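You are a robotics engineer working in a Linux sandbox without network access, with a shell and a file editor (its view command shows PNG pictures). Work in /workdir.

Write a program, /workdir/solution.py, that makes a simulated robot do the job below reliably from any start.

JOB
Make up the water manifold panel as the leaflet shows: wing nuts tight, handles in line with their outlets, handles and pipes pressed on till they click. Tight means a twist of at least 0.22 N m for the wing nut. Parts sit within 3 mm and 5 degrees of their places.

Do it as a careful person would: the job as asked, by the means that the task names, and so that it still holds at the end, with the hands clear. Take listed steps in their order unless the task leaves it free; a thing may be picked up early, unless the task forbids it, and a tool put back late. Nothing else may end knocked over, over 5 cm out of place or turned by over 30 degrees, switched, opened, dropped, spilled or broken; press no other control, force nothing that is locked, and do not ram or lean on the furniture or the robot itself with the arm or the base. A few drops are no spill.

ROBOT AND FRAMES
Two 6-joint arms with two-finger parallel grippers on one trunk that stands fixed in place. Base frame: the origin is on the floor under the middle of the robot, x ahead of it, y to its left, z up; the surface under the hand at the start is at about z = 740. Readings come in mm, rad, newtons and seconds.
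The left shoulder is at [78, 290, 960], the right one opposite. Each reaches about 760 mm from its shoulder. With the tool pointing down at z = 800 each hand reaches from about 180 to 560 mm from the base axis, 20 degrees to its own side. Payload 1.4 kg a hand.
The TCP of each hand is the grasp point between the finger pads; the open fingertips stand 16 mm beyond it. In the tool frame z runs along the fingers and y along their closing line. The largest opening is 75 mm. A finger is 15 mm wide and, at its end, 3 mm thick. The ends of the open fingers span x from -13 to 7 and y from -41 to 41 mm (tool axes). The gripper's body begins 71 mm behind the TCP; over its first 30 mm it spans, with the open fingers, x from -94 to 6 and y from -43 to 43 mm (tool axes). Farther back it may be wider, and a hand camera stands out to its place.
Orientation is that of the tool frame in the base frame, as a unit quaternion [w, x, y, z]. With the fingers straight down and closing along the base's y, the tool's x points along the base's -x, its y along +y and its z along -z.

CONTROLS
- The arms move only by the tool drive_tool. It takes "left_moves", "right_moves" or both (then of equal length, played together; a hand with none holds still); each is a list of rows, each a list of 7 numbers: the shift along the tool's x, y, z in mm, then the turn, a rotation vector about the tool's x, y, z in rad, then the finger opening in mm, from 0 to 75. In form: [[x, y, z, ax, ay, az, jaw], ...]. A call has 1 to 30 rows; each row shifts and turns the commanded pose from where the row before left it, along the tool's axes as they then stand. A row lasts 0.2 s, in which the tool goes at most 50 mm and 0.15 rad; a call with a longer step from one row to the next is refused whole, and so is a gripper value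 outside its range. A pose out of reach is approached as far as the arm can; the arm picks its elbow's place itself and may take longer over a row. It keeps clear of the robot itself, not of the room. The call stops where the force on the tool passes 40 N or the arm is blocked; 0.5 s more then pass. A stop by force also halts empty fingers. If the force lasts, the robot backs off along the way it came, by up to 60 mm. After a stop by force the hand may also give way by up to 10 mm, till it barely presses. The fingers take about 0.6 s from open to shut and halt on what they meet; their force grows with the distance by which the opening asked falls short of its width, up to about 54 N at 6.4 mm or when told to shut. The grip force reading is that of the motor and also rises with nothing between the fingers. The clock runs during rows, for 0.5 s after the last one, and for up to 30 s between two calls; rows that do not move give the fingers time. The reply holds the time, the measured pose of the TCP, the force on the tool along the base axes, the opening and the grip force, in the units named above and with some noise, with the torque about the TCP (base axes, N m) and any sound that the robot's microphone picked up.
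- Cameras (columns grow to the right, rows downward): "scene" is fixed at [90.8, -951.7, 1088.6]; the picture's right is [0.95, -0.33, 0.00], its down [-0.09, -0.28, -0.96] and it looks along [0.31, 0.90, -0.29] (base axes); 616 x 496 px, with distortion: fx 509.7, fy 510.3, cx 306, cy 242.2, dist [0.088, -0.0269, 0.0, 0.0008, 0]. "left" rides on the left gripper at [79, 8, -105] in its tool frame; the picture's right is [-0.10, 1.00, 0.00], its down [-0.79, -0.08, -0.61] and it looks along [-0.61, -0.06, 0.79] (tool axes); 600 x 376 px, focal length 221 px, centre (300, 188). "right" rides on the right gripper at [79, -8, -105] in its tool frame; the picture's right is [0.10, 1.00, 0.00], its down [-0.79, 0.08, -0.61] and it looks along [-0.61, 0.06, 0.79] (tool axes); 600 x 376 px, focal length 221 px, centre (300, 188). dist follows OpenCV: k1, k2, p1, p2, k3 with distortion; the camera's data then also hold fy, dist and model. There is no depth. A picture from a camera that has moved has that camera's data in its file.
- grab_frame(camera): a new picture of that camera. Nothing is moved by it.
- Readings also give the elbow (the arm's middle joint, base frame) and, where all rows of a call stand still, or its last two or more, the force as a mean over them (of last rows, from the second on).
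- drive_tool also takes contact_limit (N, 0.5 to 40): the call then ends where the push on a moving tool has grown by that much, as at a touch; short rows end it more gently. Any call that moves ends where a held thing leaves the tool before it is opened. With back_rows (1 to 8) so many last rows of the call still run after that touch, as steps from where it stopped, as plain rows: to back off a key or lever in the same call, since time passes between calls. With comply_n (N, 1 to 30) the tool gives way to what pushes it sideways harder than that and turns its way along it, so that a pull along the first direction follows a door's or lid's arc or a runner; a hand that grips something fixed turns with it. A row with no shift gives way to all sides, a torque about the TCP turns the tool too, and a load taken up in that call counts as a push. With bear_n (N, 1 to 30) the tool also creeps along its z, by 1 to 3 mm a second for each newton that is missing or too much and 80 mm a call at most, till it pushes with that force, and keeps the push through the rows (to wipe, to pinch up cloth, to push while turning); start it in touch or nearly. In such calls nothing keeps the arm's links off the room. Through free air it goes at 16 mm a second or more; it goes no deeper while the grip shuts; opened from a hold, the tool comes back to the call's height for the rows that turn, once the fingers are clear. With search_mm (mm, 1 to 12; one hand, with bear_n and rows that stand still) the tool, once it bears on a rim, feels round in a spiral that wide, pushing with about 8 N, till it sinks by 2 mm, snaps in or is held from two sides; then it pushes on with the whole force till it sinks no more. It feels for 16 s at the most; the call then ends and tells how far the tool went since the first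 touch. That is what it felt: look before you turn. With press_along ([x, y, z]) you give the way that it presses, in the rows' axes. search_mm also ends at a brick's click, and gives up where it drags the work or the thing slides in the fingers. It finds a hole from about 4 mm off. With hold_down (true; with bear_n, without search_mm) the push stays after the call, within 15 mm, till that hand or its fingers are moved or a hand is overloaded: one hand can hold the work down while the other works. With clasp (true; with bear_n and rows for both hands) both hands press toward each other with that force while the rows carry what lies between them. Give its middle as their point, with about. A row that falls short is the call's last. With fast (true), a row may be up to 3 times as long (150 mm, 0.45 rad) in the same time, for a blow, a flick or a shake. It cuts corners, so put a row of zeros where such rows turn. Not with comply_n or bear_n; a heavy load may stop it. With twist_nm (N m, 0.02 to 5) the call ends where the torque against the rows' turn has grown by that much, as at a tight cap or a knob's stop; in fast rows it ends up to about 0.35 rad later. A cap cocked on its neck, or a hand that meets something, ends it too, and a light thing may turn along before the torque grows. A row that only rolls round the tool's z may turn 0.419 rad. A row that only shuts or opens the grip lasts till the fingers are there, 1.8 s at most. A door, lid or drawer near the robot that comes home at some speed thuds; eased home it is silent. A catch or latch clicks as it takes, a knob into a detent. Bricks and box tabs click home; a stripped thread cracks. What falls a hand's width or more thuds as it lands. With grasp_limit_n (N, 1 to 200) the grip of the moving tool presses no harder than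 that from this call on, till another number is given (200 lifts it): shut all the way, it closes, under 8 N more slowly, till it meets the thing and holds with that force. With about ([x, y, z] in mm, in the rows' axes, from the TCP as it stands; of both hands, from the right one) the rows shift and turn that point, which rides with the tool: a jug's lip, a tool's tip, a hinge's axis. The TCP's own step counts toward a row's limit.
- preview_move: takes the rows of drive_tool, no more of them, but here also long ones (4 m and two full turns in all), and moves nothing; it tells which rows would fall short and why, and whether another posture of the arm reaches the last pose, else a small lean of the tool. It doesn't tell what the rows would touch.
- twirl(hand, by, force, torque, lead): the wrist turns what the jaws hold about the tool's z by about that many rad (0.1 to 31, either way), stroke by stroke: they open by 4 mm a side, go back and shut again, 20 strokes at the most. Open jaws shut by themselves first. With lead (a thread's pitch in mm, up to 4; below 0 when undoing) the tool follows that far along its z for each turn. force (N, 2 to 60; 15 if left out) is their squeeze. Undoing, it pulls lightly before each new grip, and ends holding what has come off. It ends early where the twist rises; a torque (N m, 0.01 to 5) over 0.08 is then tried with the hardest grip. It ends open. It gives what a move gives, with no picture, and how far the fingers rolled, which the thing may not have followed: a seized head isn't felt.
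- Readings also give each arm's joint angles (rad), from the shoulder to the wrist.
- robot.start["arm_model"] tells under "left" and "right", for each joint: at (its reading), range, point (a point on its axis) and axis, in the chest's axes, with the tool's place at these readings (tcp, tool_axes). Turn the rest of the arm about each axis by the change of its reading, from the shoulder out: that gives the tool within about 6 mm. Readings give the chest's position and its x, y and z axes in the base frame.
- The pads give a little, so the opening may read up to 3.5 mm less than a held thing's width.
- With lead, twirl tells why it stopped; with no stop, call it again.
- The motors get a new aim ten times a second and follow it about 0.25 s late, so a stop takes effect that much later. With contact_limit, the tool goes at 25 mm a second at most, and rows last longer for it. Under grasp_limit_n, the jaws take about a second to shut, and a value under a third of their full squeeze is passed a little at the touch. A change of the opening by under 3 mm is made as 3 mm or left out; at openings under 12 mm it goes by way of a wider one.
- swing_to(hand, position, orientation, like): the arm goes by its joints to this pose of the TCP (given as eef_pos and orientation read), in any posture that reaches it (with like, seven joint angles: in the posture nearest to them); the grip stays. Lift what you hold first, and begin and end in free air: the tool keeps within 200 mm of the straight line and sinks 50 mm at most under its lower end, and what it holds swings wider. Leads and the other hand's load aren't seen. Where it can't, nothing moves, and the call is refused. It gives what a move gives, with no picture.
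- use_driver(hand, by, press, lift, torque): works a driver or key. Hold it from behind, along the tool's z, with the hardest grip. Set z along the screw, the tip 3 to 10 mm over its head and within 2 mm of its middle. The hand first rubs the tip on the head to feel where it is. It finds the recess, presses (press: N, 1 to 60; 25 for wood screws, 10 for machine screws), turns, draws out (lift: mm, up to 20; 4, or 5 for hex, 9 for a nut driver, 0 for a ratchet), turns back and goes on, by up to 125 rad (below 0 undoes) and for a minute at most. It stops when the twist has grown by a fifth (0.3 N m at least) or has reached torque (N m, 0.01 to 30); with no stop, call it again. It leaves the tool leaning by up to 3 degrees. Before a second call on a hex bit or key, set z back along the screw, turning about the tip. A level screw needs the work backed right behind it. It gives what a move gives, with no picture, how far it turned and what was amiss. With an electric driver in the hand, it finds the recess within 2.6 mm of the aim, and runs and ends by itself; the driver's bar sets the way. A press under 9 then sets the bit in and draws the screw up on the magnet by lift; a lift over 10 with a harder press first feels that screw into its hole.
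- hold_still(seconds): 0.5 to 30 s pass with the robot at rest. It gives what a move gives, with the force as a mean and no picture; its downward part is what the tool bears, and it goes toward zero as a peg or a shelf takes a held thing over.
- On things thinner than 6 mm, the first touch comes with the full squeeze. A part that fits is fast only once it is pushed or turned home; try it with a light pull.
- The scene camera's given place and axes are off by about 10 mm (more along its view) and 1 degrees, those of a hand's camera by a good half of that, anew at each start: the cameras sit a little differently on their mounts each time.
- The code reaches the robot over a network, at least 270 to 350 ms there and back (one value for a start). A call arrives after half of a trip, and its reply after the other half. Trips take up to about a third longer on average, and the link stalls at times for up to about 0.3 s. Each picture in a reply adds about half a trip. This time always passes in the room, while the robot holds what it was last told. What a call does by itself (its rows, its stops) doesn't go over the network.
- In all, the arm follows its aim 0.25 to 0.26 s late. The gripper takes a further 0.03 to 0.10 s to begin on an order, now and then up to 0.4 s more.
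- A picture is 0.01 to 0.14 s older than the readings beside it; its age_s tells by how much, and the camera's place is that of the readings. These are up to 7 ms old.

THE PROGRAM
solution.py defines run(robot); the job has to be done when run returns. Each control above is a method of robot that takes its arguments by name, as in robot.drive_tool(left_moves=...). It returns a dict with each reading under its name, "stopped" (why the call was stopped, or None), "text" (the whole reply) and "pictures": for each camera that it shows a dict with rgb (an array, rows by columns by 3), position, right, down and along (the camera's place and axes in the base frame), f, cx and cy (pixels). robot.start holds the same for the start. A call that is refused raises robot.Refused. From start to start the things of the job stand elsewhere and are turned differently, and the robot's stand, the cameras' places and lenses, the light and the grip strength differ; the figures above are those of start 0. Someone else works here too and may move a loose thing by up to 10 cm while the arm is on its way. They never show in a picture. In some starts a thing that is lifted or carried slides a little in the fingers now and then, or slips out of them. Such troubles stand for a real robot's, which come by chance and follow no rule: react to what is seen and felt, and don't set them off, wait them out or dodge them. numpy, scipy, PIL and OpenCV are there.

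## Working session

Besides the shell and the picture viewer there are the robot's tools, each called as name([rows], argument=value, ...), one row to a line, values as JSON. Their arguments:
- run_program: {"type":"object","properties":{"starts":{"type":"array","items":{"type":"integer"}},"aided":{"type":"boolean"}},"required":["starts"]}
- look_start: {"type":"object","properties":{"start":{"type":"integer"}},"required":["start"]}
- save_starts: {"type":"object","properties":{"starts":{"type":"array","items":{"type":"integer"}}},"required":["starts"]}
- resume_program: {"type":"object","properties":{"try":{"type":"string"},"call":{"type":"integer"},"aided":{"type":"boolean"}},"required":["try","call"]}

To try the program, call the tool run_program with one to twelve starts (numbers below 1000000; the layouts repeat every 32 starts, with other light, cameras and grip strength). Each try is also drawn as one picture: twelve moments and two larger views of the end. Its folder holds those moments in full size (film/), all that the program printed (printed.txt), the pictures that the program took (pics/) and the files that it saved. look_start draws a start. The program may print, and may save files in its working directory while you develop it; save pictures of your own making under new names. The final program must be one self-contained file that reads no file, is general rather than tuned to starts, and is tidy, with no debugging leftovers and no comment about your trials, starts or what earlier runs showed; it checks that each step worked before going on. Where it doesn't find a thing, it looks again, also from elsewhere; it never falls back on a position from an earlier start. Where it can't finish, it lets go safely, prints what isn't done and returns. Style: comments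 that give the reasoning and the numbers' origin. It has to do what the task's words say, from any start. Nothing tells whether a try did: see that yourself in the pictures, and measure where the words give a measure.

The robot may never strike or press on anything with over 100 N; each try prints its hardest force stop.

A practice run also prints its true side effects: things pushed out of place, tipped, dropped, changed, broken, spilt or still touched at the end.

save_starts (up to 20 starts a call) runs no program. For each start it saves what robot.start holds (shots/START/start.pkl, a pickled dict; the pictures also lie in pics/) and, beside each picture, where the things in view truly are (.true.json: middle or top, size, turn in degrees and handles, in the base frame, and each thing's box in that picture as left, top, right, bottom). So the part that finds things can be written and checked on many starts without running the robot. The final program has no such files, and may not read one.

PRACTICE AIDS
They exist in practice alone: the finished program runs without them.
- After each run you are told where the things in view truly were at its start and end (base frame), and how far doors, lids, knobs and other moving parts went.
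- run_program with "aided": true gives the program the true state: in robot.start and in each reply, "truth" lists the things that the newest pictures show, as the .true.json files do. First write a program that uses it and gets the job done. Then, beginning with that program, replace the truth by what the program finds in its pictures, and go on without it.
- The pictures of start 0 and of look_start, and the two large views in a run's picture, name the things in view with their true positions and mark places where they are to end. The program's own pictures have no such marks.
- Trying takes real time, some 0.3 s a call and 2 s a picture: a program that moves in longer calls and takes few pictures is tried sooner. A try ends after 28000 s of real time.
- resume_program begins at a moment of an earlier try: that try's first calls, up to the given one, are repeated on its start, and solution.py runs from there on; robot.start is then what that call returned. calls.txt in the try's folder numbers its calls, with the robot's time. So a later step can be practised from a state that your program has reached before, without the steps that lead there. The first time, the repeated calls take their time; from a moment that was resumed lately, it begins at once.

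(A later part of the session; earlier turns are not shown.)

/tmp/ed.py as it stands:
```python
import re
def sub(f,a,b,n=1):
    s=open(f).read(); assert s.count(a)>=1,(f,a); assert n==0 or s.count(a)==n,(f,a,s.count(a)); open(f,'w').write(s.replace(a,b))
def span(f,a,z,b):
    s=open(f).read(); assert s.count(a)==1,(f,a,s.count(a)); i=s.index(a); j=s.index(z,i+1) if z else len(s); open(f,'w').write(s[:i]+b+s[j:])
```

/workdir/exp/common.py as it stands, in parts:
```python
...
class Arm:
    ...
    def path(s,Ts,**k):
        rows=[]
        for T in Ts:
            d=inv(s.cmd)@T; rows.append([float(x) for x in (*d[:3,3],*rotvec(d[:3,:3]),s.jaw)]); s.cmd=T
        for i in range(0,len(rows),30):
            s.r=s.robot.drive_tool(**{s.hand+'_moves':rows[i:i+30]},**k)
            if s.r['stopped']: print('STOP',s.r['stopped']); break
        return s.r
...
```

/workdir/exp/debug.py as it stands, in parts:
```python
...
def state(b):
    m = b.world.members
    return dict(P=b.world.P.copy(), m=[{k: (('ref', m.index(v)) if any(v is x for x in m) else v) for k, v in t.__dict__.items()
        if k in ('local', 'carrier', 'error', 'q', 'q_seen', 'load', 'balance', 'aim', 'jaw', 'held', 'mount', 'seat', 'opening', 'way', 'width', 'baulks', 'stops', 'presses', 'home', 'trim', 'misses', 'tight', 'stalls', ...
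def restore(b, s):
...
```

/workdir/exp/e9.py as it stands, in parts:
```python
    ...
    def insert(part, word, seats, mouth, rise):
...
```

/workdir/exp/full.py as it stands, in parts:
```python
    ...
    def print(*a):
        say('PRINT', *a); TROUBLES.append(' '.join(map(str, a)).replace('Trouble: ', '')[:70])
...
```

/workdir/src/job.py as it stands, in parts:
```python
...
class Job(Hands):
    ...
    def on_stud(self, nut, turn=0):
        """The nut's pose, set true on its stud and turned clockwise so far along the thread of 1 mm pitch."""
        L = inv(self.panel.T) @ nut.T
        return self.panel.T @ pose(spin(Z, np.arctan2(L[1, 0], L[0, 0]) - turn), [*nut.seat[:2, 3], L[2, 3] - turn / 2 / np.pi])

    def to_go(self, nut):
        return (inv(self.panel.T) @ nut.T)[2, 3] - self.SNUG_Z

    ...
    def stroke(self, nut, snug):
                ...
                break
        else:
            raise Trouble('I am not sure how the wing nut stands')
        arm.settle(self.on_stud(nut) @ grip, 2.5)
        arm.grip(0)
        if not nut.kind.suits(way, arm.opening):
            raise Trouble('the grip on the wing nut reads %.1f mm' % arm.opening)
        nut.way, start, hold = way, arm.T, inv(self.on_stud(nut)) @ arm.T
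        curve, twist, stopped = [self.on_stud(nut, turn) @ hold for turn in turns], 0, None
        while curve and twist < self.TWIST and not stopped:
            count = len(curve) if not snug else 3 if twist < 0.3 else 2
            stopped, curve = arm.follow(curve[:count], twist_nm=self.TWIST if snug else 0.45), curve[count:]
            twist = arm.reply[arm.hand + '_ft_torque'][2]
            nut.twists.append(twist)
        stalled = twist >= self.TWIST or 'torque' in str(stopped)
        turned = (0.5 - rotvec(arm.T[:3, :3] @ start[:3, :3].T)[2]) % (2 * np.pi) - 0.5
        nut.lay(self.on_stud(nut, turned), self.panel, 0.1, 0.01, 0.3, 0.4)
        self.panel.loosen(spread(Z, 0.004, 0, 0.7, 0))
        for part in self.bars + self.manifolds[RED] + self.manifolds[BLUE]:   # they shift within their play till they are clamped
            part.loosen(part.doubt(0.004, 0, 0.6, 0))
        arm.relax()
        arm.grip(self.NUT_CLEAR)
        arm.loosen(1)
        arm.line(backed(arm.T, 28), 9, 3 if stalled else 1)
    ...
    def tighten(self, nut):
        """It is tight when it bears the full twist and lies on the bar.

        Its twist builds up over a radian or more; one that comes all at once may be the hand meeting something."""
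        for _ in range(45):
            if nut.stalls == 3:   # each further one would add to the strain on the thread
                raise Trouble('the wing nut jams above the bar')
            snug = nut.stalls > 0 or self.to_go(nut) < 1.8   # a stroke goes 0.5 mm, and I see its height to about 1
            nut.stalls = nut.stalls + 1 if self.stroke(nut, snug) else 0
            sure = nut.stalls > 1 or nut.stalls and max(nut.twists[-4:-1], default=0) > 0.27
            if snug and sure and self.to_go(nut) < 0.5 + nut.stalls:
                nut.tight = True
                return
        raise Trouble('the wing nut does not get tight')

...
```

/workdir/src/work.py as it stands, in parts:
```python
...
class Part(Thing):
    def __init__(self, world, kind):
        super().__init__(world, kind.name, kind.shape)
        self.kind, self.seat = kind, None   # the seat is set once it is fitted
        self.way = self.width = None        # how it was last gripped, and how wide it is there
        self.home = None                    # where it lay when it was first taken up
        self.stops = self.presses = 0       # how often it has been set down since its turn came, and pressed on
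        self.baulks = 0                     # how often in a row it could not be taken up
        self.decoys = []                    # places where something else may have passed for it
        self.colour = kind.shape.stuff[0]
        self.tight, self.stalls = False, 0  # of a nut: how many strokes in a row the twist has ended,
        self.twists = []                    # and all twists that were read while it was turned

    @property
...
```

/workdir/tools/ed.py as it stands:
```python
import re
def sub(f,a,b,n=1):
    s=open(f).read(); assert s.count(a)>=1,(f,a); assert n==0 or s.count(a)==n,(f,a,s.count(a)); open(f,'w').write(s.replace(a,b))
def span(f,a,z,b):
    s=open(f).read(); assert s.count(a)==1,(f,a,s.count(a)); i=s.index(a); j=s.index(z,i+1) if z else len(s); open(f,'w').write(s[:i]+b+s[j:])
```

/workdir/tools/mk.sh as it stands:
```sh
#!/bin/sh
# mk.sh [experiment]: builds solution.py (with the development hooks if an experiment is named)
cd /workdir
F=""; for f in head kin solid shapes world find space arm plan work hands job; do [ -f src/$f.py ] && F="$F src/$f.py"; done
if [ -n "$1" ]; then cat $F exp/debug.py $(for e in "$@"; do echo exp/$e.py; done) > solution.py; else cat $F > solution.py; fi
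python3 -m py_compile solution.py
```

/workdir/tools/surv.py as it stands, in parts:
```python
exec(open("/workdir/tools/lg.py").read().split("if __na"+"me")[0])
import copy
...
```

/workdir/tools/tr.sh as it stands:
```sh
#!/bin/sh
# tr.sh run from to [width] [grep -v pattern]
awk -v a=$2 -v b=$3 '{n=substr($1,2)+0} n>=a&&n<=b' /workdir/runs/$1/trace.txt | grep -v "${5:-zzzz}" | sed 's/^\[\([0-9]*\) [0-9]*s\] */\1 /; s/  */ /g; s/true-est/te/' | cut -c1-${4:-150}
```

```bash
cd /workdir; sh tools/tr.sh 032_start40 1310 1390 190 "search"
```

```text
1312 look 207 r pan 0.92 bluhan 0.67 te [ 0.1 0.3 -0.6] yaw -1 tilt 0
1312 MARK 13
1312 STEP fit_pipe red pipe
1312 ROUTE red pipe [ 577. -428. 799.] tilt 0 cost 7.5 right w 16 d 0 lean [50. 50.] goal 0 [ 668. -127. 809.] 1s
1316 look 208 r pan 0.94 redpip 0.87 te [-1.9 2. 0.2] yaw 0 tilt 0
1317 settle r [-1.2 -0.3 -0.7 -0.1 0.4 -0.1] lead [-0. 0. 1. -6. -2. 1.]
1319 look 209 r redpip 1.00 te [-2. 2.1 0.2] yaw 0 tilt 0
1320 settle r [-3. 0.6 -1.6 0.1 0.4 0.1] lead [ -0. 4. -11. 0. 1. 1.]
1321 settle r [-0.8 -0.8 -0. -0.2 0.2 -0. ] lead [ 1. 1. -1. -2. -2. 3.]
1322 grip [-0.8 -0.8 -0. -0.2 0.2 -0. ] 14.8
1325 look 210 r redpip 0.95 te [-0.9 1.7 -0.3] yaw -1 tilt 1
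1329 look 211 r redpip 0.96 [ 3.5 -0.6 49.2] t0.9 y-1.3 te [-1.1 -0.9 -0.2] yaw 43 tilt 1
1330 settle r [-0.8 -0.6 -2.8 -0.3 0.5 -0.2] lead [ -1. -7. 7. -12. -6. -1.]
1332 look 212 r pan 0.59 redpip 0.98 [-3.1 0.2 26.5] t0.8 y-0.8 te [-1.7 -0.7 -0.5] yaw 45 tilt 1
1333 settle r [-1.6 -1.3 -2.2 -0.2 0.5 -0.1] lead [ 1. 1. -5. -5. -1. 1.]
1334 settle r [ 0.7 -1.1 0.5 -0.1 -0. -0.2] lead [ 1. -1. 4. -3. -1. 0.]
1335 settle r [ 1.3 0.9 1.8 -0. -0.4 -0.1] lead [-2. -1. 6. 2. -3. -0.]
1336 settle r [-2.6 -1.2 -3.6 -0.3 0.4 -0.1] lead [ -1. 4. -17. 3. -4. 1.]
1338 look 213 r pan 0.55 redpip 0.94 [-3.1 -1.4 21.5] t0.5 y-0.3 te [-1.6 -1.1 -0.6] yaw 46 tilt 1
1339 settle r [ 0.9 -0. 0.2 -0.2 -0.1 0. ] lead [-0. -4. 8. -3. -1. 2.]
1341 look 214 r pan 0.62 redpip 0.94 [ 1.6 -1. 25.6] t0.4 y-0.4 te [-1.7 -1.5 -0.6] yaw 46 tilt 1
1342 settle r [-0.3 -0.8 -1.9 -0.2 0.4 -0. ] lead [ 0. -5. 7. -9. -2. 1.]
1343 settle r [ 0.1 0.6 0.4 -0.1 -0.1 0.1] lead [-1. -1. 3. -2. -1. 1.]
1345 look 215 r pan 0.56 redpip 0.93 [ 0.4 -0.2 25.5] t0.2 y-0.5 te [-1.7 -1.3 -0.5] yaw 46 tilt 0
1346 down [ 1.3 -0.5 20.5] t0.4 y-0.1 push 0 F [3.8, 0.7, 0.3] 
1347 down [ 1.1 0.5 18.5] t0.6 y-0.0 push 0 F [-4.8, -1.4, -2.2] 
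1348 down [ 0.9 -0.1 12.2] t0.1 y0.1 push 3 F [-5.7, -0.9, -2.6] 
1351 look 216 r pan 0.52 redpip 0.91 [ 1.4 1.1 13.4] t0.1 y-0.2 te [-1.7 -0.5 -0.4] yaw 47 tilt 0
1352 press [ 0.7 -0.1 8.7] t0.1 y-0.3 push 0 F [1.97, 0.92, 2.12] 
1353 press [0.8 0.5 7.8] t0.2 y-0.2 push 0 F [-0.63, 0.05, 2.5] 
1354 press [0.5 0.2 3.2] t0.3 y-0.2 push 7 F [-4.17, -0.51, 1.19] 
1355 press [0. 1.1 1.1] t0.1 y-0.1 push 7 F [-3.76, -0.88, 5.12] 
1356 press [0.7 0.4 0.4] t0.2 y-0.2 push 7 F [-6.19, -1.28, 7.02] 
1357 press [ 0.6 0. -1.2] t0.4 y-0.1 push 14 F [-1.53, -0.32, 17.02] 
1358 press [ 1.1 0.2 -1.6] t0.1 y-0.1 push 14 F [-3.87, -0.72, 18.2] 
1359 press [-2.1 -0.6 -5.5] t0.5 y-0.1 push 21 F [-5.85, -1.0, 22.95] 
1360 press [-2.2 -0.8 -8.6] t0.4 y-0.1 push 21 F [-6.85, -1.54, 23.77] 
1365 look 217 r pan 0.68 redpip 0.96 te [ 0.5 0.5 -0.1] yaw 48 tilt 0
1370 look 218 r pan 0.90 redpip 0.86 te [ 0.6 0.4 -0.3] yaw 48 tilt 0
1371 settle r [-1.6 -3.4 -2.4 -0.4 0.2 -0.4] lead [ 2. 5. -16. 5. -7. -1.]
1372 settle r [ 1.3 -0.2 2.5 0.1 -0.4 -0.1] lead [ 0. 2. 2. 4. -1. -1.]
1373 settle r [ 1.6 0.5 2.1 0.2 -0.3 -0.1] lead [-0. -3. 10. -1. -1. -2.]
1374 settle r [ 0.8 -0.3 0.4 0. -0.3 -0.1] lead [ 0. 1. -2. 6. -1. -0.]
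1375 press [-0.4 -0.2 2.6 -0. 0.1 -0.2] push 0 F [-4.45, -1.35, 1.59] 
1376 press [ 1.3 0.5 3.9 0.2 -0.5 -0.1] push 0 F [-1.38, -0.34, 2.22] 
1377 press [ 1.2 -0. 0.6 -0.2 -0.1 -0.1] push 7 F [-8.21, -2.78, 4.26] 
1378 press [ 0.5 -1.3 -0.7 -0.5 -0.4 -0.3] push 14 F [0.49, 0.75, 14.04] 
1379 press [ 0.5 -1.8 1.2 -0.5 -0.7 -0.3] push 14 F [-0.15, 0.58, 14.86] 
1380 press [-0. -3.6 -1.4 -1.2 -0.3 -0.5] push 21 F [-4.7, 0.06, 19.55] 
1381 press [-0.1 -4.2 0.4 -1.2 -0.3 -0.5] push 21 F [-4.86, 0.96, 22.08] 
1382 press [-0. -4.3 1.2 -1.2 -0.3 -0.5] push 21 F [-5.37, 1.08, 22.35] 
1383 press [-0.6 -4.5 -4. -1.7 0.2 -0.6] push 28 F [-7.17, -1.44, 23.71] 
1384 press [-0.5 -4.7 0.2 -2. 0.1 -0.7] push 28 F [-4.36, 0.43, 30.86] 
1388 look 219 r pan 0.88 redpip 0.93 te [-0.4 0.5 -0.4] yaw 56 tilt 0
1388 PRINT Trouble: the red pipe has not clicked
1388 STEP fit_pipe red pipe
1389 ROUTE red pipe [ 637. -426. 799.] tilt 1 cost 7.7 right w 16 d 9 lean [49. 50.] goal 0 [666. -77. 809.] 1s
```

```bash
cd /workdir; sh tools/tr.sh 032_start40 1389 1748 150 "search\|settle" | grep -v " look\| grip" | cut -c1-120; cat src/arm.py
```

```text
1389 ROUTE red pipe [ 637. -426. 799.] tilt 1 cost 7.7 right w 16 d 9 lean [49. 50.] goal 0 [666. -77. 809.] 1s
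1413 down [-0.7 -0.1 20.1] t0.2 y-0.1 push 0 F [4.7, 0.8, 1.5] 
1414 down [ 1.8 0.5 18.1] t0.4 y-0.0 push 0 F [3.2, 0.5, 0.8] 
1415 down [ 0.9 0.6 14.5] t0.1 y-0.0 push 3 F [6.8, 1.9, 1.8] 
1416 down [1.1 0.2 9.7] t0.3 y0.2 push 3 F [-5.8, -1.6, -2.3] 
1420 press [ 1.2 -0.1 3.1] t0.2 y0.1 push 0 F [9.64, 3.17, -0.29] 
1421 press [1.2 0.4 1.8] t0.3 y0.1 push 0 F [7.69, 2.81, 2.61] 
1422 press [0.6 0.6 0.3] t0.3 y0.0 push 7 F [-8.54, -2.63, 4.71] 
1423 press [ 0.6 0. -0.1] t0.3 y0.0 push 7 F [3.84, 1.16, 9.35] 
1424 10 {} [655.9, -102.5, 873.6] F [-0.45, -0.05, 15.36] M [-0.1, 0.18, -0.01] o 14.8 ['heard: snap']
1424 press [ 0.6 0.3 -2. ] t0.1 y0.0 push 14 F [-0.45, -0.05, 15.36] snap
1429 MARK 14
1429 STEP fit_pipe red pipe
1429 ROUTE red pipe [ 698. -423. 799.] tilt 1 cost 10.0 right w 16 d 0 lean [59. 60.] goal 0 [664. -27. 809.] 10s
1457 down [ 2.1 -0.5 19.4] t0.5 y0.0 push 0 F [-8.5, -3.9, -1.0] 
1458 down [-0. 1.6 15.9] t0.3 y0.2 push 3 F [5.9, 2.5, 0.1] 
1459 down [-0.2 0.6 12.5] t0.4 y0.1 push 3 F [-0.6, -0.1, -1.7] 
1463 press [0.5 0.2 6.7] t0.3 y-0.0 push 0 F [-4.34, -1.61, 1.01] 
1464 press [-0.1 0.5 4.9] t0.3 y-0.0 push 0 F [-0.54, 0.05, 2.16] 
1465 press [-0.2 0.8 0.8] t0.2 y0.0 push 7 F [-1.28, -0.59, 4.1] 
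1466 press [-0. 0.9 -0.3] t0.3 y-0.1 push 7 F [0.22, 0.04, 8.08] 
1467 press [ 0.2 0.8 -0.5] t0.2 y0.0 push 7 F [-1.83, -0.85, 8.32] 
1468 press [-0.1 0.1 -2.2] t0.1 y-0.1 push 14 F [-2.38, -1.09, 14.36] 
1469 press [ 0.8 0.5 -2.8] t0.2 y-0.1 push 14 F [-5.11, -1.92, 16.48] 
1470 11 {} [663.1, -52.2, 858.8] F [-7.11, -2.47, 21.71] M [0.17, 0.08, -0.02] o 14.8 ['heard: snap']
1470 press [ 0.1 -0.7 -6.5] t0.1 y-0.3 push 21 F [-7.11, -2.47, 21.71] snap
1475 MARK 15
1475 STEP fit_pipe blue pipe
1475 ROUTE blue pipe [543. 263. 799.] tilt 0 cost 2.6 left w 16 d 9 lean [20. 20.] goal 2 [448. -38. 809.] 1s
1500 down [ 0.1 -0.4 17.2] t0.2 y-0.3 push 0 F [1.3, -1.9, -1.1] 
1501 down [ 0.2 0.2 13.2] t0.1 y-0.1 push 0 F [2.3, -3.4, 1.4] 
1502 down [ 0.1 -0. 9.7] t0.1 y-0.2 push 0 F [-0.3, 0.8, -2.4] 
1506 press [-0.3 0.3 3.9] t0.2 y-0.0 push 0 F [0.91, -1.63, 1.45] 
1507 press [-0.7 0.3 2.4] t0.2 y-0.0 push 0 F [0.75, -0.88, 2.06] 
1508 press [0.5 0.7 0.6] t0.3 y-0.0 push 7 F [-4.33, 6.26, 3.84] 
1509 press [1. 1.2 0.2] t0.4 y0.1 push 7 F [0.11, -0.94, 7.93] 
1510 9 {} [434.1, -48.8, 890.2] F [1.18, -2.03, 15.12] M [-0.08, 0.33, -0.01] o 14.8 ['heard: snap']
1510 press [ 1.4 1.6 -0.3] t1.1 y-0.1 push 14 F [1.18, -2.03, 15.12] snap
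1515 MARK 16
1515 STEP fit_pipe blue pipe
1515 ROUTE blue pipe [602. 266. 799.] tilt 0 cost 3.9 left w 16 d 9 lean [30. 30.] goal 1 [450. -89. 809.] 1s
1546 down [ 2.2 -2.7 20.3] t0.6 y0.1 push 0 F [-5.0, 6.4, -0.8] 
1547 down [ 0.8 -0.4 14.6] t0.2 y0.0 push 0 F [-2.3, 3.0, -0.9] 
1548 down [ 0.9 -0.1 10. ] t0.2 y0.1 push 0 F [5.6, -6.2, 0.9] 
1551 press [ 0.5 -0.4 2.6] t0.2 y0.1 push 0 F [1.41, -1.74, 1.13] 
1552 press [ 0.9 -0.4 -0.3] t0.3 y0.0 push 0 F [3.5, -3.99, 4.32] 
1553 press [ 0.7 -0.6 -0.9] t0.3 y0.0 push 0 F [3.59, -3.74, 7.53] 
1554 press [ 1.1 -1.3 -0.8] t0.3 y-0.0 push 7 F [-4.15, 4.58, 7.86] 
1555 9 {} [435.5, -98.4, 889.5] F [-3.38, 3.79, 13.02] M [0.03, 0.12, 0.0] o 15.0 ['heard: snap']
1555 press [ 1.1 -1.2 -1.7] t0.2 y0.0 push 14 F [-3.38, 3.79, 13.02] snap
1560 MARK 17
1560 STEP fit_pipe blue pipe
1560 ROUTE blue pipe [662. 269. 799.] tilt 1 cost 6.0 left w 16 d 9 lean [40. 40.] goal 0 [ 453. -139. 809.] 3s
1586 down [ 1.8 1. 18.6] t0.3 y0.3 push 0 F [-2.1, 1.3, -0.3] 
1587 down [ 1.7 -0.6 15.7] t0.4 y0.0 push 0 F [-4.9, 6.4, -0.9] 
1588 down [ 2. 0.2 10.9] t0.3 y0.2 push 0 F [-2.3, 1.8, -1.5] 
1591 press [ 0.8 -0.3 7.2] t0.3 y-0.2 push 0 F [0.74, -1.26, 2.25] 
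1592 press [1. 0. 5.6] t0.2 y-0.1 push 0 F [-1.0, 0.4, 2.59] 
1593 press [ 1.4 -1.5 1.6] t0.3 y-0.2 push 7 F [3.82, -4.72, 6.6] 
1594 press [ 1.8 -1.7 0.9] t0.2 y-0.1 push 7 F [-2.53, 2.93, 6.47] 
1595 10 {} [434.1, -146.7, 889.1] F [-1.17, 1.14, 13.42] M [0.14, 0.13, -0.04] o 15.0 ['heard: snap']
1595 press [ 1.7 -1.1 -0.2] t0.5 y-0.1 push 14 F [-1.17, 1.14, 13.42] snap
1600 MARK 18
1600 STEP fit_pipe red pipe
1600 ROUTE red pipe [ 669. -128. 856.] tilt 0 cost 7.8 right w 16 d 9 lean [50. 50.] goal 0 [ 669. -128. 809.] 3s
1628 down [ 1.2 -1.2 20. ] t0.3 y-0.1 push 0 F [-2.5, 0.0, -1.2] 
1629 down [ 1. 0.4 16.6] t0.3 y0.1 push 0 F [8.0, 2.5, 1.2] 
1630 down [ 1.1 0.4 13.4] t0.4 y0.1 push 0 F [3.8, 1.2, 0.4] 
1631 down [1.2 0.6 9.7] t0.4 y0.1 push 0 F [4.0, 0.8, -1.1] 
1635 press [1. 0.1 4.6] t0.4 y-0.3 push 0 F [1.97, 0.79, 1.97] 
1636 press [0.9 0.1 3.3] t0.5 y-0.3 push 0 F [1.59, 0.93, 1.94] 
1637 press [ 1. -0.5 0.1] t0.1 y-0.3 push 7 F [-7.47, -0.61, 3.1] 
1638 press [ 1.5 -0.4 -0.4] t0.4 y-0.3 push 7 F [3.95, 1.41, 8.0] 
1639 press [ 0.8 0.4 -2.2] t0.2 y-0.2 push 14 F [-1.31, -0.18, 15.95] 
1640 press [ 1.4 0.1 -3.2] t0.1 y-0.2 push 14 F [-8.03, -1.5, 17.55] 
1641 press [ 1.6 0.1 -3.2] t0.1 y-0.2 push 14 F [-7.27, -1.26, 17.41] 
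1642 press [-1.7 -0. -7. ] t0.2 y-0.2 push 21 F [-4.0, -0.52, 22.38] 
1643 press [ -1.9 -0.8 -10.3] t0.3 y-0.1 push 21 F [-4.9, -0.9, 23.92] 
1658 press [-1.1 -0.1 2.3 -0.2 -0.1 -0. ] push 0 F [1.56, 0.11, 2.5] 
1659 press [ 1.2 -0.3 4. -0. -0.7 -0. ] push 0 F [-0.92, -0.26, 1.89] 
1660 press [ 2. 1.5 0.3 -0.3 -0.4 0.1] push 7 F [-5.9, -2.11, 5.08] 
1661 press [ 2. 1.6 1.5 -0.3 -0.4 0.1] push 7 F [-7.41, -2.57, 4.91] 
1662 press [ 1.5 0. -0.5 -0.5 -0.4 -0.1] push 14 F [-4.15, -1.1, 12.17] 
1663 press [ 2. -1.7 1.1 -0.9 -0.3 -0.4] push 14 F [-6.35, -1.62, 13.19] 
1664 press [ 0.8 -2.9 -1.4 -1.2 -0.2 -0.6] push 21 F [-3.9, -0.76, 19.62] 
1665 press [ 0.9 -3.3 0.6 -1.4 -0.3 -0.7] push 21 F [-4.29, -0.79, 22.15] 
1666 press [ 0.9 -3. 1.1 -1.6 -0.4 -0.6] push 21 F [-4.74, -1.01, 22.77] 
1667 press [ 0.7 -4.8 -4.3 -2. 0.2 -0.9] push 28 F [-7.68, -1.44, 23.77] 
1668 press [ 0.4 -4.5 0.4 -2.1 -0.2 -0.9] push 28 F [-3.79, -0.17, 29.29] 
1672 PRINT Trouble: the red pipe has not clicked
1672 STEP fit_pipe red pipe
1674 ROUTE red pipe [ 670. -126. 855.] tilt 0 cost 7.9 right w 16 d 9 lean [50. 50.] goal 0 [ 670. -127. 809.] 3s
1701 down [ 1. -0.9 19.6] t0.4 y-0.2 push 0 F [3.6, 1.1, 1.6] 
1702 down [ 2. 0.9 17.7] t0.6 y-0.0 push 0 F [-9.1, -1.8, -0.8] 
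1703 down [ 1.2 0.7 14. ] t0.3 y-0.1 push 3 F [-6.3, -1.3, -2.2] 
1704 down [ 1.1 0.9 10.3] t0.2 y0.0 push 3 F [-4.8, -1.9, -1.7] 
1708 press [1.1 0.2 4.2] t0.3 y0.3 push 0 F [4.46, 0.69, 1.52] 
1709 press [ 1.3 -0.4 2.6] t0.4 y0.4 push 0 F [2.04, 0.47, 2.08] 
1710 press [ 1.2 -0. 0.3] t0.4 y0.2 push 7 F [2.01, 0.59, 5.91] 
1711 press [ 1.3 0.4 -0.6] t0.3 y0.3 push 7 F [2.24, 0.41, 8.45] 
1712 press [ 1.3 0.5 -0.6] t0.3 y0.2 push 7 F [1.48, 0.44, 8.43] 
1713 press [ 0.8 -0. -2.2] t0.3 y0.4 push 14 F [-0.21, 0.01, 14.48] 
1714 press [ 1. -0.8 -2.6] t0.3 y0.2 push 14 F [-2.61, -0.51, 15.11] 
1715 press [-1.9 -0.2 -6.4] t0.4 y0.2 push 21 F [-6.72, -1.32, 22.17] 
1716 press [-2.4 -0.9 -9.7] t0.5 y0.2 push 21 F [-5.33, -1.23, 23.89] 
1730 press [ 0.7 0.7 3.2 0.2 -0.3 -0. ] push 0 F [2.46, 0.96, 2.81] 
1731 press [ 2. -2. 0.9 -0.3 -1.2 -0.4] push 7 F [2.37, 1.77, 6.44] 
1732 press [ 0.3 -1.7 -0.4 -1.1 -0.8 -0.5] push 14 F [-1.64, -0.5, 11.77] 
1733 press [ 1.1 -2.6 1.1 -1.1 -0.7 -0.7] push 14 F [-5.7, -1.67, 12.88] 
1734 press [ 0.9 -4.6 0.9 -1.9 -0.9 -1.1] push 21 F [-6.17, -0.71, 18.84] 
1735 press [-0.2 -7. -2.7 -2.6 -0.3 -1.4] push 28 F [-5.12, -0.03, 22.25] 
1736 press [-0.6 -7.1 -2.3 -2.7 -0.2 -1.4] push 28 F [-1.59, 1.64, 24.01] 
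1737 press [-0.8 -7.1 0.3 -2.7 -0.6 -1.5] push 28 F [-2.85, 1.3, 27.2] 
1738 press [-0.8 -7.1 1.2 -2.7 -0.7 -1.5] push 28 F [-4.83, 0.44, 27.0] 
1739 press [-0.8 -8.8 0.8 -3.7 -1. -2. ] push 35 F [-13.53, -3.02, 32.37] 
1740 press [-0.7 -9.6 1.2 -4. -1. -2.1] push 39 F [-13.75, -3.06, 33.96] 
1741 9 {} [664.2, -147.3, 898.3] F [-15.97, -3.41, 36.72] M [0.1, -0.01, 0.05] o 0.0 stopped in row 7 (right hand): the 
1746 MARK 19
1746 STEP park 
1746 STEP park 
1748 PRINT The panel is made up.
1748 PRINT calls 1748 secs 4883 cpu 385


# ---------------------------------------------------------------- moving

class Trouble(Exception):
    """A step did not work; the message says how."""


class Slipped(Trouble):
    """What the hand held is gone."""


def tool(azimuth, lean, roll=0):
    """The fingers lean from straight down toward the azimuth, and the hand is rolled about them."""
    return spin(UP, azimuth) @ spin([0, -1, 0], lean) @ spin(UP, roll) @ DOWN


def poses(R, p):
    T = np.zeros(np.broadcast_shapes(R.shape[:-2], np.shape(p)[:-1]) + (4, 4))
    T[..., :3, :3], T[..., :3, 3], T[..., 3, 3] = R, p, 1
    return T


def moved(T, shift):
    return poses(T[..., :3, :3], T[..., :3, 3] + shift)


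def backed(T, way):
    return moved(T, -way * T[..., :3, 2])


def apart(A, B):
    """The distance and the angle between two poses."""
    return np.linalg.norm(A[:3, 3] - B[:3, 3]), np.linalg.norm(rotvec(A[:3, :3].T @ B[:3, :3]))


def blend(A, B, shares):
    v = rotvec(A[:3, :3].T @ B[:3, :3])
    return [pose(A[:3, :3] @ rot(v * t), A[:3, 3] + (B[:3, 3] - A[:3, 3]) * t) for t in shares]


def between(A, B, step, turn):
    """Poses from A to B; the last steps shrink, since a joint that stops from speed overshoots by chance."""
    distance, angle = apart(A, B)
    rows, steps = max(distance / step, angle / turn), [min(1.5 / step, 1)]
    while sum(steps) < rows:
        steps.append(min(steps[-1] * 1.7, 1))
    return blend(A, B, np.cumsum(steps[::-1]) / sum(steps))


class Arm(Limb):
    """Poses given to it are true ones; its aim is the pose last commanded, in the readings' terms."""
    # By how much the aim may lead each joint before it turns, in rad, by the readings. The elbow's
    # sign is opposite so that, in a tremor, it takes back most of what the shoulder moves the hand.
    FRICTION = np.array([3.5, 9, -10, 12, 12, 14]) / 1000
    SOFT = np.array([3, 2.8, 2.2, 55, 47, 45]) / 1000   # rad by which each joint lags for a N m, likewise
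    TREMOR = np.array([3, -2.8, 2.5, -2.1, 1.7, -1.4, 1.1, -0.9, 0])
    CLEAR = 10   # mm that a travelling hand keeps beyond its margins, as it trails and cuts corners

    def __init__(self, world, robot, hand):
        super().__init__(world, robot.start, hand)
        self.robot, self.side = robot, 1 if hand == 'left' else -1
        self.aim, self.jaw = read_pose(robot.start, hand), 75.0
        self.other, self.reply, self.sounds = None, robot.start, ''
        self.hold(None)
        self.rest = np.array([-1.05, -0.2, 1.9, 1.35, np.pi / 2, 0])   # hand down, out at its own side

    @property
    def read(self):
        return self.chain.fk(self.q)

    @property
    def lead(self):
        return self.chain.ik(self.aim)[0] - self.q

    @property
    def column(self):
        return self.chain.point[0], self.T[:3, 3]

    @property
    def parked(self):
        return self.chain.point[0], self.chain.fk(self.rest)[:3, 3]

    @property
    def force(self):
        return np.linalg.norm(self.reply.get(self.hand + '_mean force', self.reply[self.hand + '_force']))

    def hold(self, part):
        self.held, self.trim = part, 0
        self.bear(0)

    def bear(self, push):
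        """From now on the tool is to push straight down with so many N: that counts as a load below zero."""
        self.load, self._T = (self.held.kind.mass if self.held else 0) - push / 9.81, None

    def sag(self, q):
        """By how much the aim must lead each joint to bear the load."""
        p, axes, T = self._joints(q)
        point = carry(T @ self.held.local, self.held.shape.middle[None]) if self.held else T[:3, 3]
        return self.trim + self.SOFT * (np.cross(point - p, 9.81e-3 * self.load * UP) * axes).sum(1)

    def _note(self, reply):
        self.sounds += str(reply.get('heard', ''))
        for arm in self, self.other:
            arm.reply = reply
            arm.set(arm.chain.ik(read_pose(reply, arm.hand))[0], reply[arm.hand + '_opening'])
        return reply['stopped']

    def _call(self, rows, **how):
        return self._note(self.robot.drive_tool(**{self.hand + '_moves': [[*map(float, row), self.jaw] for row in rows]}, **how))

    def take_aim(self):
        """Names the aim outright, where the tool stands: rows only add to it, and a stop leaves it unknown."""
        aim = self.chain.fk(self.q + self.sag(self.q))
        with suppress(self.robot.Refused):
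            self._note(self.robot.swing_to(hand=self.hand, position=aim[:3, 3].tolist(), like=self.reply[self.hand + '_joint angles'],
                                           orientation=np.roll(Rot.from_matrix(aim[:3, :3]).as_quat(), 1).tolist()))
            self.aim = aim

    def drive(self, aims, rest=0, **how):
        """Runs through these aims and rests; returns why it was stopped, if it was."""
        rows, reached = [], [self.aim]
        for a, b in zip([self.aim, *aims], aims):   # a row may go 50 mm and 0.15 rad
            for aim in blend(a, b, np.linspace(0, 1, int(max(np.divide(apart(a, b), (49, 0.149)))) + 2)[1:]):
                step = inv(reached[-1]) @ aim   # the robot takes a row to 0.1 mm; the next one makes up the rest
                rows.append(np.r_[step[:3, 3].round(1), rotvec(step[:3, :3]).round(4)])
                reached.append(reached[-1] @ nudge(np.roll(rows[-1], 3)))
        rows += [np.zeros(6)] * rest
        for first in range(0, len(rows), 30):
            stopped = self._call(rows[first:first + 30], **how)
            self.aim = reached[:first + 31][-1]
            if stopped:   # the arm falls back to where it was stopped, and about there lies its new aim
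                self._call(np.zeros((2, 6)))
                self.aim = self.read
            if self.held is not None and self.jaw == 0 and self.opening < 0.6 * self.held.width - 2:
                raise Slipped('the %s slipped out of the fingers' % self.held.name)
            if stopped:
                return stopped

    def grip(self, opening):
        self.jaw = float(np.clip(opening, 0, 75))
        self.drive([], 2)

    def line(self, T, step=10, rest=1, **how):
        """Goes straight to a pose, keeping the lead that the aim has over the soft joints."""
        return self.drive(between(self.aim, self.chain.fk(self.reading(T) + self.lead), step, 0.1), rest, **how)

    def follow(self, way, **how):
        """Moves along a curve from where it stands; the aim leads each joint by its friction, so that it keeps to it."""
        q = np.array([self.q] + [self.reading(T) for T in way])
        leads = 0.8 * abs(self.FRICTION) * np.tanh(np.gradient(q, axis=0) / 0.004)
        leads[0] *= 0.5
        return self.drive(self.chain.fk(q + leads), 1, **how)

    def relax(self):
        """Takes the aim back to where the tool is, so that it no longer pushes."""
        T = self.T
        self.bear(0)
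        q = self.reading(T)
        if abs((self.q + self.lead - q) / self.FRICTION).max() > 1:
            self.drive(between(self.aim, self.chain.fk(q), 12, 0.1), 1)

    def settle(self, T, shake=3):
        """Goes to a pose exactly: a dying tremor of the aim leaves each joint in the middle of its friction."""
        q = self.reading(T)
        goal = self.chain.fk(q + self.sag(q))
        way = between(self.aim, goal, 6, 0.09) + [goal] * 4
        tremor = np.r_[np.zeros(max(len(way) - len(self.TREMOR), 0)), self.TREMOR.clip(-shake, shake)]
        q = self.chain.ik(np.array(way + [goal] * (len(tremor) - len(way))))[0]
        stopped = self.drive(self.chain.fk(q + np.outer(tremor, self.FRICTION)))
        if stopped:
            raise Trouble('the %s arm was %s' % (self.hand, stopped))

    def line_up(self, T, shake=2.5):
        """Settles in free air till the joints happen to stop right, and learns how a heavy load drags on them."""
        for _ in range(4):
            self.settle(T, shake)
            self.trim += 0.6 * (self.reading(T) - self.q) * (self.load > 0)
            if np.less(apart(self.T, T), (1.3, 0.017)).all():
                break

    def headroom(self, T, relief):
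        """How far the forearm and the wrist's motor, 58 mm across, stay beyond 12 mm over all that is there."""
        F = [self._base() @ F for F in self.chain.frames(self.chain.ik(inv(self._base()) @ T)[0])[2:4]]
        (elbow, joint, motor), (pitch, swing) = self.chain.point[2:5], self.chain.axis[3:5]
        outward = swing * np.sign(swing @ (motor - joint))
        forearm = carry(F[0], joint + np.outer([-0.1, 0, 0.1, 0.2, 0.35], elbow - joint))
        motor = carry(F[1], motor + np.array([(a, b, c) for a in (0, 32) for b in (-15, 15) for c in (-15, 15)]) @ [outward, pitch, np.cross(pitch, swing)])
        return np.minimum((forearm[..., 2] - relief.top(forearm, -2)).min(1) - 50, (motor[..., 2] - relief.top(motor, -1)).min(1) - 27)

    def reaches(self, T, relief):
        """The room to the joints' limits at these poses; below 0 also where the arm comes too low,
        or where the fingers' roots, which the robot reckons as wide open, come near its stand."""
        room = self.room(T)
        roots = carry(inv(self._base()) @ T, np.array([(x, y, -62) for x in (-92, 6) for y in (-68, 68)]))
        room[(roots[..., ::2] < np.add(relief.STAND, 5)).all(2).any(1)] = -1
        near = np.nonzero(room > 0)[0]
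        room[near[self.headroom(T[near], relief) < 0]] = -1
        return room

    def clearance(self, T, relief):
        """How far the arm and what it holds stay beyond their margins at each of these poses."""
        clear = (relief.gap(carry(T.astype('f4'), skin(max(self.opening, self.jaw))), 1) - SKIN_MARGIN).min(1)
        if self.held is not None:
            clear = np.minimum(clear, relief.gap(carry(T @ self.held.local, self.held.shape.points), 1).min(1) - 2)
        return np.minimum(clear, self.headroom(T, relief) + 5)

    def way_out(self, q, relief):
        """Joint angles along the straight line by which the hand gets from q into free air: back, or up with a load."""
        T, way = self.true(q), np.arange(0, 80, 3)
        T = moved(T, np.outer(way, -T[:3, 2] if self.held is None else UP))
        clear, room = self.clearance(T, relief), self.room(T)
        able = np.cumprod((clear > min(clear[0], 3) - 1.5) & (room > min(room[0], 0.03) - 0.01))
        last = np.where(able, clear.clip(None, self.CLEAR) - way / 50, -99).argmax()
        return self.chain.ik(inv(self._base()) @ T[:last + 1])[0] - self._bend(q)

    def way_to(self, q, relief):
        """A free way to q in three legs: out, across by the joints with the shoulder raised as needed, and in.

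        Returns the joint angles along it and the share of full speed at each, or None."""
        out, into = self.way_out(self.q, relief), self.way_out(q, relief)[::-1]
        t, ways = np.linspace(0, 1, 121)[:, None], []
        for lift, early in [(0, 0)] + [(lift, early) for lift in (0.06, 0.15, 0.3, 0.5) for early in (0, 0.15)]:
            along = np.clip((t - early) / (1 - 2 * early), 0, 1)
            way = out[-1] + (into[0] - out[-1]) * along
            way[:, 1] -= lift * np.sin(np.pi * np.minimum(np.minimum(t, 1 - t) * 2, 0.5))[:, 0]
            T = self._base() @ self.chain.fk(way + self._bend(self.q) * (1 - along) + self._bend(q) * along)
            clear = self.clearance(T, relief)
            ends, gone = clear[[0, -1]], np.linalg.norm(T[:, None, :3, 3] - T[[0, -1], :3, 3], axis=2)
            if (clear > (np.minimum(ends, 3) - 1.5 + gone / 20).min(1).clip(None, 4)).all():
                spare = (clear - (ends - 1.5 + gone / 3).min(1).clip(None, self.CLEAR)).min()
                ways.append((spare - lift, way, clear))
                if spare >= 0:
                    break
        if ways:
            _, way, clear = max(ways, key=lambda way: way[0])
            pace = np.r_[[0.25] * len(out), np.interp(clear, [3, self.CLEAR + 2], [0.3, 1]), [0.25] * len(into)]
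            return np.vstack([out, way, into]), pace

    def go(self, T, relief, rest=3):
        """Takes the hand through free air to a pose."""
        self.take_aim()
        q = self.reading(T)
        plan = self.way_to(q, relief)
        if plan is None:
            raise Trouble('no free way for the %s arm' % self.hand)
        way, pace = plan
        A = self.chain.fk(way)
        turns = np.arccos(np.clip((np.einsum('nij,nij->n', A[1:, :3, :3], A[:-1, :3, :3]) - 1) / 2, -1, 1))
        steps = np.r_[0, np.maximum(np.linalg.norm(np.diff(A[:, :3, 3], axis=0), axis=1) / 36, turns / 0.13)] + 1e-6
        gone = np.cumsum(steps)   # in rows at full speed; the pace takes about three rows to change
        rows = np.cumsum(steps / (pace + 0.45 * abs(gone - gone[:, None])).min(1))
        way += self.lead + np.outer(gone / gone[-1], self.sag(q) - self.lead)
        at = np.linspace(0, rows[-1], int(rows[-1]) + 2)[1:]
        stopped = self.drive(self.chain.fk(np.array([np.interp(at, rows, joint) for joint in way.T]).T), rest)
        # Friction alone reads up to about 15 N; more than that, with the aim well ahead, is a touch.
        if self.force > 17 and abs((self.lead - self.sag(q)) / self.FRICTION).max() > 2.5:
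            self.relax()
            stopped = 'it touched something'
        if stopped or apart(self.T, T)[0] > 25:
            raise Trouble('the %s arm fell short: %s' % (self.hand, stopped))

    def picture(self):
        """A picture at rest. It goes with fresh readings, as its own given place strays from them by up to 3 mm."""
        self.drive([], 1)
        reply = self.robot.grab_frame(camera=self.hand)
        self.sounds += str(reply.get('heard', ''))
        self.age()
        return View(self, reply['pictures'][self.hand])
```

```bash
cd /workdir; python3 - <<'E'
import re,glob,os
for d in sorted(glob.glob('runs/02[6-9]_*')+glob.glob('runs/03*_*')):
    if not os.path.exists(d+'/trace.txt'): continue
    out={'h':[],'p':[]}; cur=None; lean=None; prev=None
    for l in open(d+'/trace.txt'):
        m=re.search(r'ROUTE (\w+) (handle|pipe).*lean \[\s*([\d.]+)\s+([\d.]+)\]',l)
        if m: cur=m[2][0]; lean=float(m[4]); prev=0
        m=re.search(r' (press|down) \[(.*?)\].*F \[(.*?)\] ?(\w*)',l)
        if m and cur:
            F=[float(x) for x in m[3].split(',')]
            if 'snap' in m[4]: out[cur].append('%d:%.0f-%.0f%s'%(lean,prev,F[2],'T'*(len(m[2].split())>3))); cur=None
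            prev=max(prev,F[2])
        if 'has not clicked' in l: out[cur or 'p'].append('%d:NO%.0f'%(lean,prev))
    if out['h'] or out['p']: print(os.path.basename(d),'H',*out['h'],'| P',*out['p'])
E
```

```text
026_start0 H 10:16-22 10:0-2T 35:0--0T 42:0-0T 10:22-28 20:14-22 0:17-20 3:0-0T 32:0--1T 0:16-22 10:16-22 | P 20:9-15 20:13-21
026_start13 H 30:17-23 30:25-27 20:0-1T 30:25-26 0:15-21 10:17-24 0:14-22 | P 40:22-24 40:9-11
026_start28 H 30:25-26 40:16-23 10:0-1T 40:22-23 30:18-22 40:23-25 20:17-23 | P 40:16-22 50:17-21
027_start15 H 30:17-23 10:0-1T 30:10-16 10:0-2T 40:24-24 10:17-22 10:17-22 10:16-23 | P 40:10-14 40:8-16 50:23-25 30:25-27 40:16-21 50:NO32 10:16-22
027_start16 H 0:23-28 10:22-28 42:0-5T 0:15-22 0:15-21 0:13-22 20:16-21 | P 10:10-14 20:21-25 20:13-19 0:25-27 0:16-21 10:13-21
027_start24 H 20:23-27 20:0-1T 30:16-22 10:NO35 0:22-27 10:17-22 0:23-26 | P
027_start5 H 20:17-21 20:22-27 20:17-22 0:18-21 10:15-20 3:0--2T 32:0-1T 0:17-21 | P 50:23-28 60:8-14 40:NO26 0:16-21 20:14-18 40:17-19 40:NO25 40:NO25 40:NO25 40:NO25 40:25-25
028_start24 H 20:28-30T 30:25-26T 10:15-20 30:16-21 0:23-28 10:22-27 | P 40:9-12 40:13-15 50:8-13 40:25-28 50:16-22 60:7-16
028_start5 H 20:24-26T 20:17-22T 20:17-22T 0:16-22T 0:15-22 0:9-15 | P 40:25-29 60:11-15 40:24-28 0:18-23 20:15-21 40:16-22
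028_start6 H 0:17-21T 0:0-0T 10:22-27T 42:0-0T 20:22-24T 0:14-21T 0:22-26T 10:22-26T | P 0:22-22T 10:10-14T 20:8-15T 0:21-23T 10:25-30T 20:28-28T
028_start8 H 40:21-25T 3:0-0T 42:0--0T 40:16-21T 30:14-22T 40:21-27T 10:15-23T 40:23-26T | P 50:18-23T 50:13-19T 60:9-13T 20:13-22T 30:14-21T 40:8-16T
029_start19 H 20:22-27 20:8-15 0:0-1T 30:17-22 0:14-22 0:21-26 10:23-27 | P 30:24-22 40:28-23 0:17-21 0:10-15 20:34-14T 40:29-22
029_start29 H 30:22-25 30:24-26 0:0-2T 40:8-14 10:16-23 0:0-1T 45:0--1T 52:0-3T 0:17-22 42:0--1T 20:23-26 | P 40:9-14 40:24-28 50:16-20 0:14-21 20:21-25 20:13-20
029_start8 H 40:21-24 0:0--0T 45:0--1T 52:0-1T 40:24-24 3:0-1T 42:0-0T 40:17-22 10:8-14 30:16-22 40:24-25 | P 50:13-16 50:9-14 60:14-14 20:11-20 30:15-22 50:13-15
030_start15 H 30:22-23 10:16-22 20:17-22 10:23-27 30:15-21 10:0--2T 30:16-22 | P 40:8-14 40:7-15 50:24-27 30:23-24T 40:17-21 50:16-17
030_start30 H 20:10-14 0:0--1T 30:17-24 42:0-2T 30:24-27 20:15-22 20:14-21 45:0--1T 42:0--2T | P
030_start4 H 20:18-22 20:14-22 30:18-22 20:19-25 0:22-27 30:16-21 | P 30:22-24 40:16-17 10:16-21 30:25-25T 40:19-21 40:25-29T
030_start6 H 0:22-27 0:15-21 13:0-1T 20:17-22 10:18-23 0:23-26 42:0-1T 10:18-21 | P 0:23-27 10:15-20 20:11-16 0:22-26 10:28-28 20:17-22
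031_start30 H 20:9-14 0:0--1T 30:16-23 32:0--2T 30:24-27 42:0--1T 0:15-21 20:17-23 20:16-22 | P 40:14-22 40:24-28 40:15-22 10:21-25 20:18-22 30:16-22
031_start37 H 20:11-17 20:15-23 20:17-22 20:18-24 0:8-16 3:0-0T 42:0--1T 0:24-28 | P 50:24-24T 60:10-16 40:10-16 0:10-12 20:13-17 40:17-19
031_start4 H 20:23-24 20:14-23 20:18-23 0:15-21 30:24-25 | P
031_start50 H 10:16-22 10:17-23 10:15-23 0:17-23 0:11-14 0:16-21 | P 20:9-14 20:19-24 30:25-28 20:26-28 30:17-22 40:8-14
032_start3 H 0:10-15 0:16-20 0:22-25 0:23-28 0:21-27 | P
032_start36 H 20:23-24 20:24-24 30:9-14 30:8-15 20:18-24 0:23-28 | P 30:8-15 30:22-26 40:16-23 10:6-15 30:6-17 40:24-24T
032_start40 H 40:18-23 0:0--0T 45:0-0T 40:13-16 3:0-1T 42:0--0T 40:9-12 30:11-14 40:26-31 10:23-27 | P 50:NO31 50:9-15 60:16-22 20:8-15 30:8-13 40:7-13 50:NO29
032_start55 H 30:23-24 40:16-23 40:8-14 10:15-21 20:24-26 42:0--1T 10:7-13 | P 50:8-14 50:16-21 50:6-15 20:15-22 30:5-14 40:6-14
```

```bash
cd /workdir; grep "^\[138[56]" runs/032_start40/trace.txt | cut -c1-250; python3 - <<'E'
import sys; sys.path.insert(0,'/workdir/tools')
from ed import *
sub('src/work.py','''        self.twists = []                    # and all twists that were read while it was turned
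''','''        self.twists, self.peaks = [], [0]   # all twists that were read while it was turned, and each stroke's greatest
''')
sub('src/job.py','''        curve, twist, stopped = [self.on_stud(nut, turn) @ hold for turn in turns], 0, None
''','''        curve, twist, stopped = [self.on_stud(nut, turn) @ hold for turn in turns], 0, None
        nut.peaks.append(0)
''')
sub('src/job.py','''            nut.twists.append(twist)
''','''            nut.twists.append(twist)
            nut.peaks[-1] = max(nut.peaks[-1], twist)
''')
sub('src/job.py','''        Its twist builds up over a radian or more; one that comes all at once may be the hand meeting something."""''',
'''        Its twist builds up over a radian or more; one that comes all at once may be the hand meeting something.
        Leaning pads may slip before the full twist: then less of a margin will do, if stroke after stroke shows it."""''')
sub('src/job.py','''            if snug and sure and self.to_go(nut) < 0.5 + nut.stalls:
''','''            sure = sure or min(nut.peaks[-2:]) > 0.47 or min(nut.peaks[-3:]) > 0.41
            if snug and sure and self.to_go(nut) < 0.5 + max(nut.stalls, 1):
''')
sub('exp/debug.py',"'twists')","'twists', 'peaks')")
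E
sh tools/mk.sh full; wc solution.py
```

```text
  2805  20323 153992 solution.py
```

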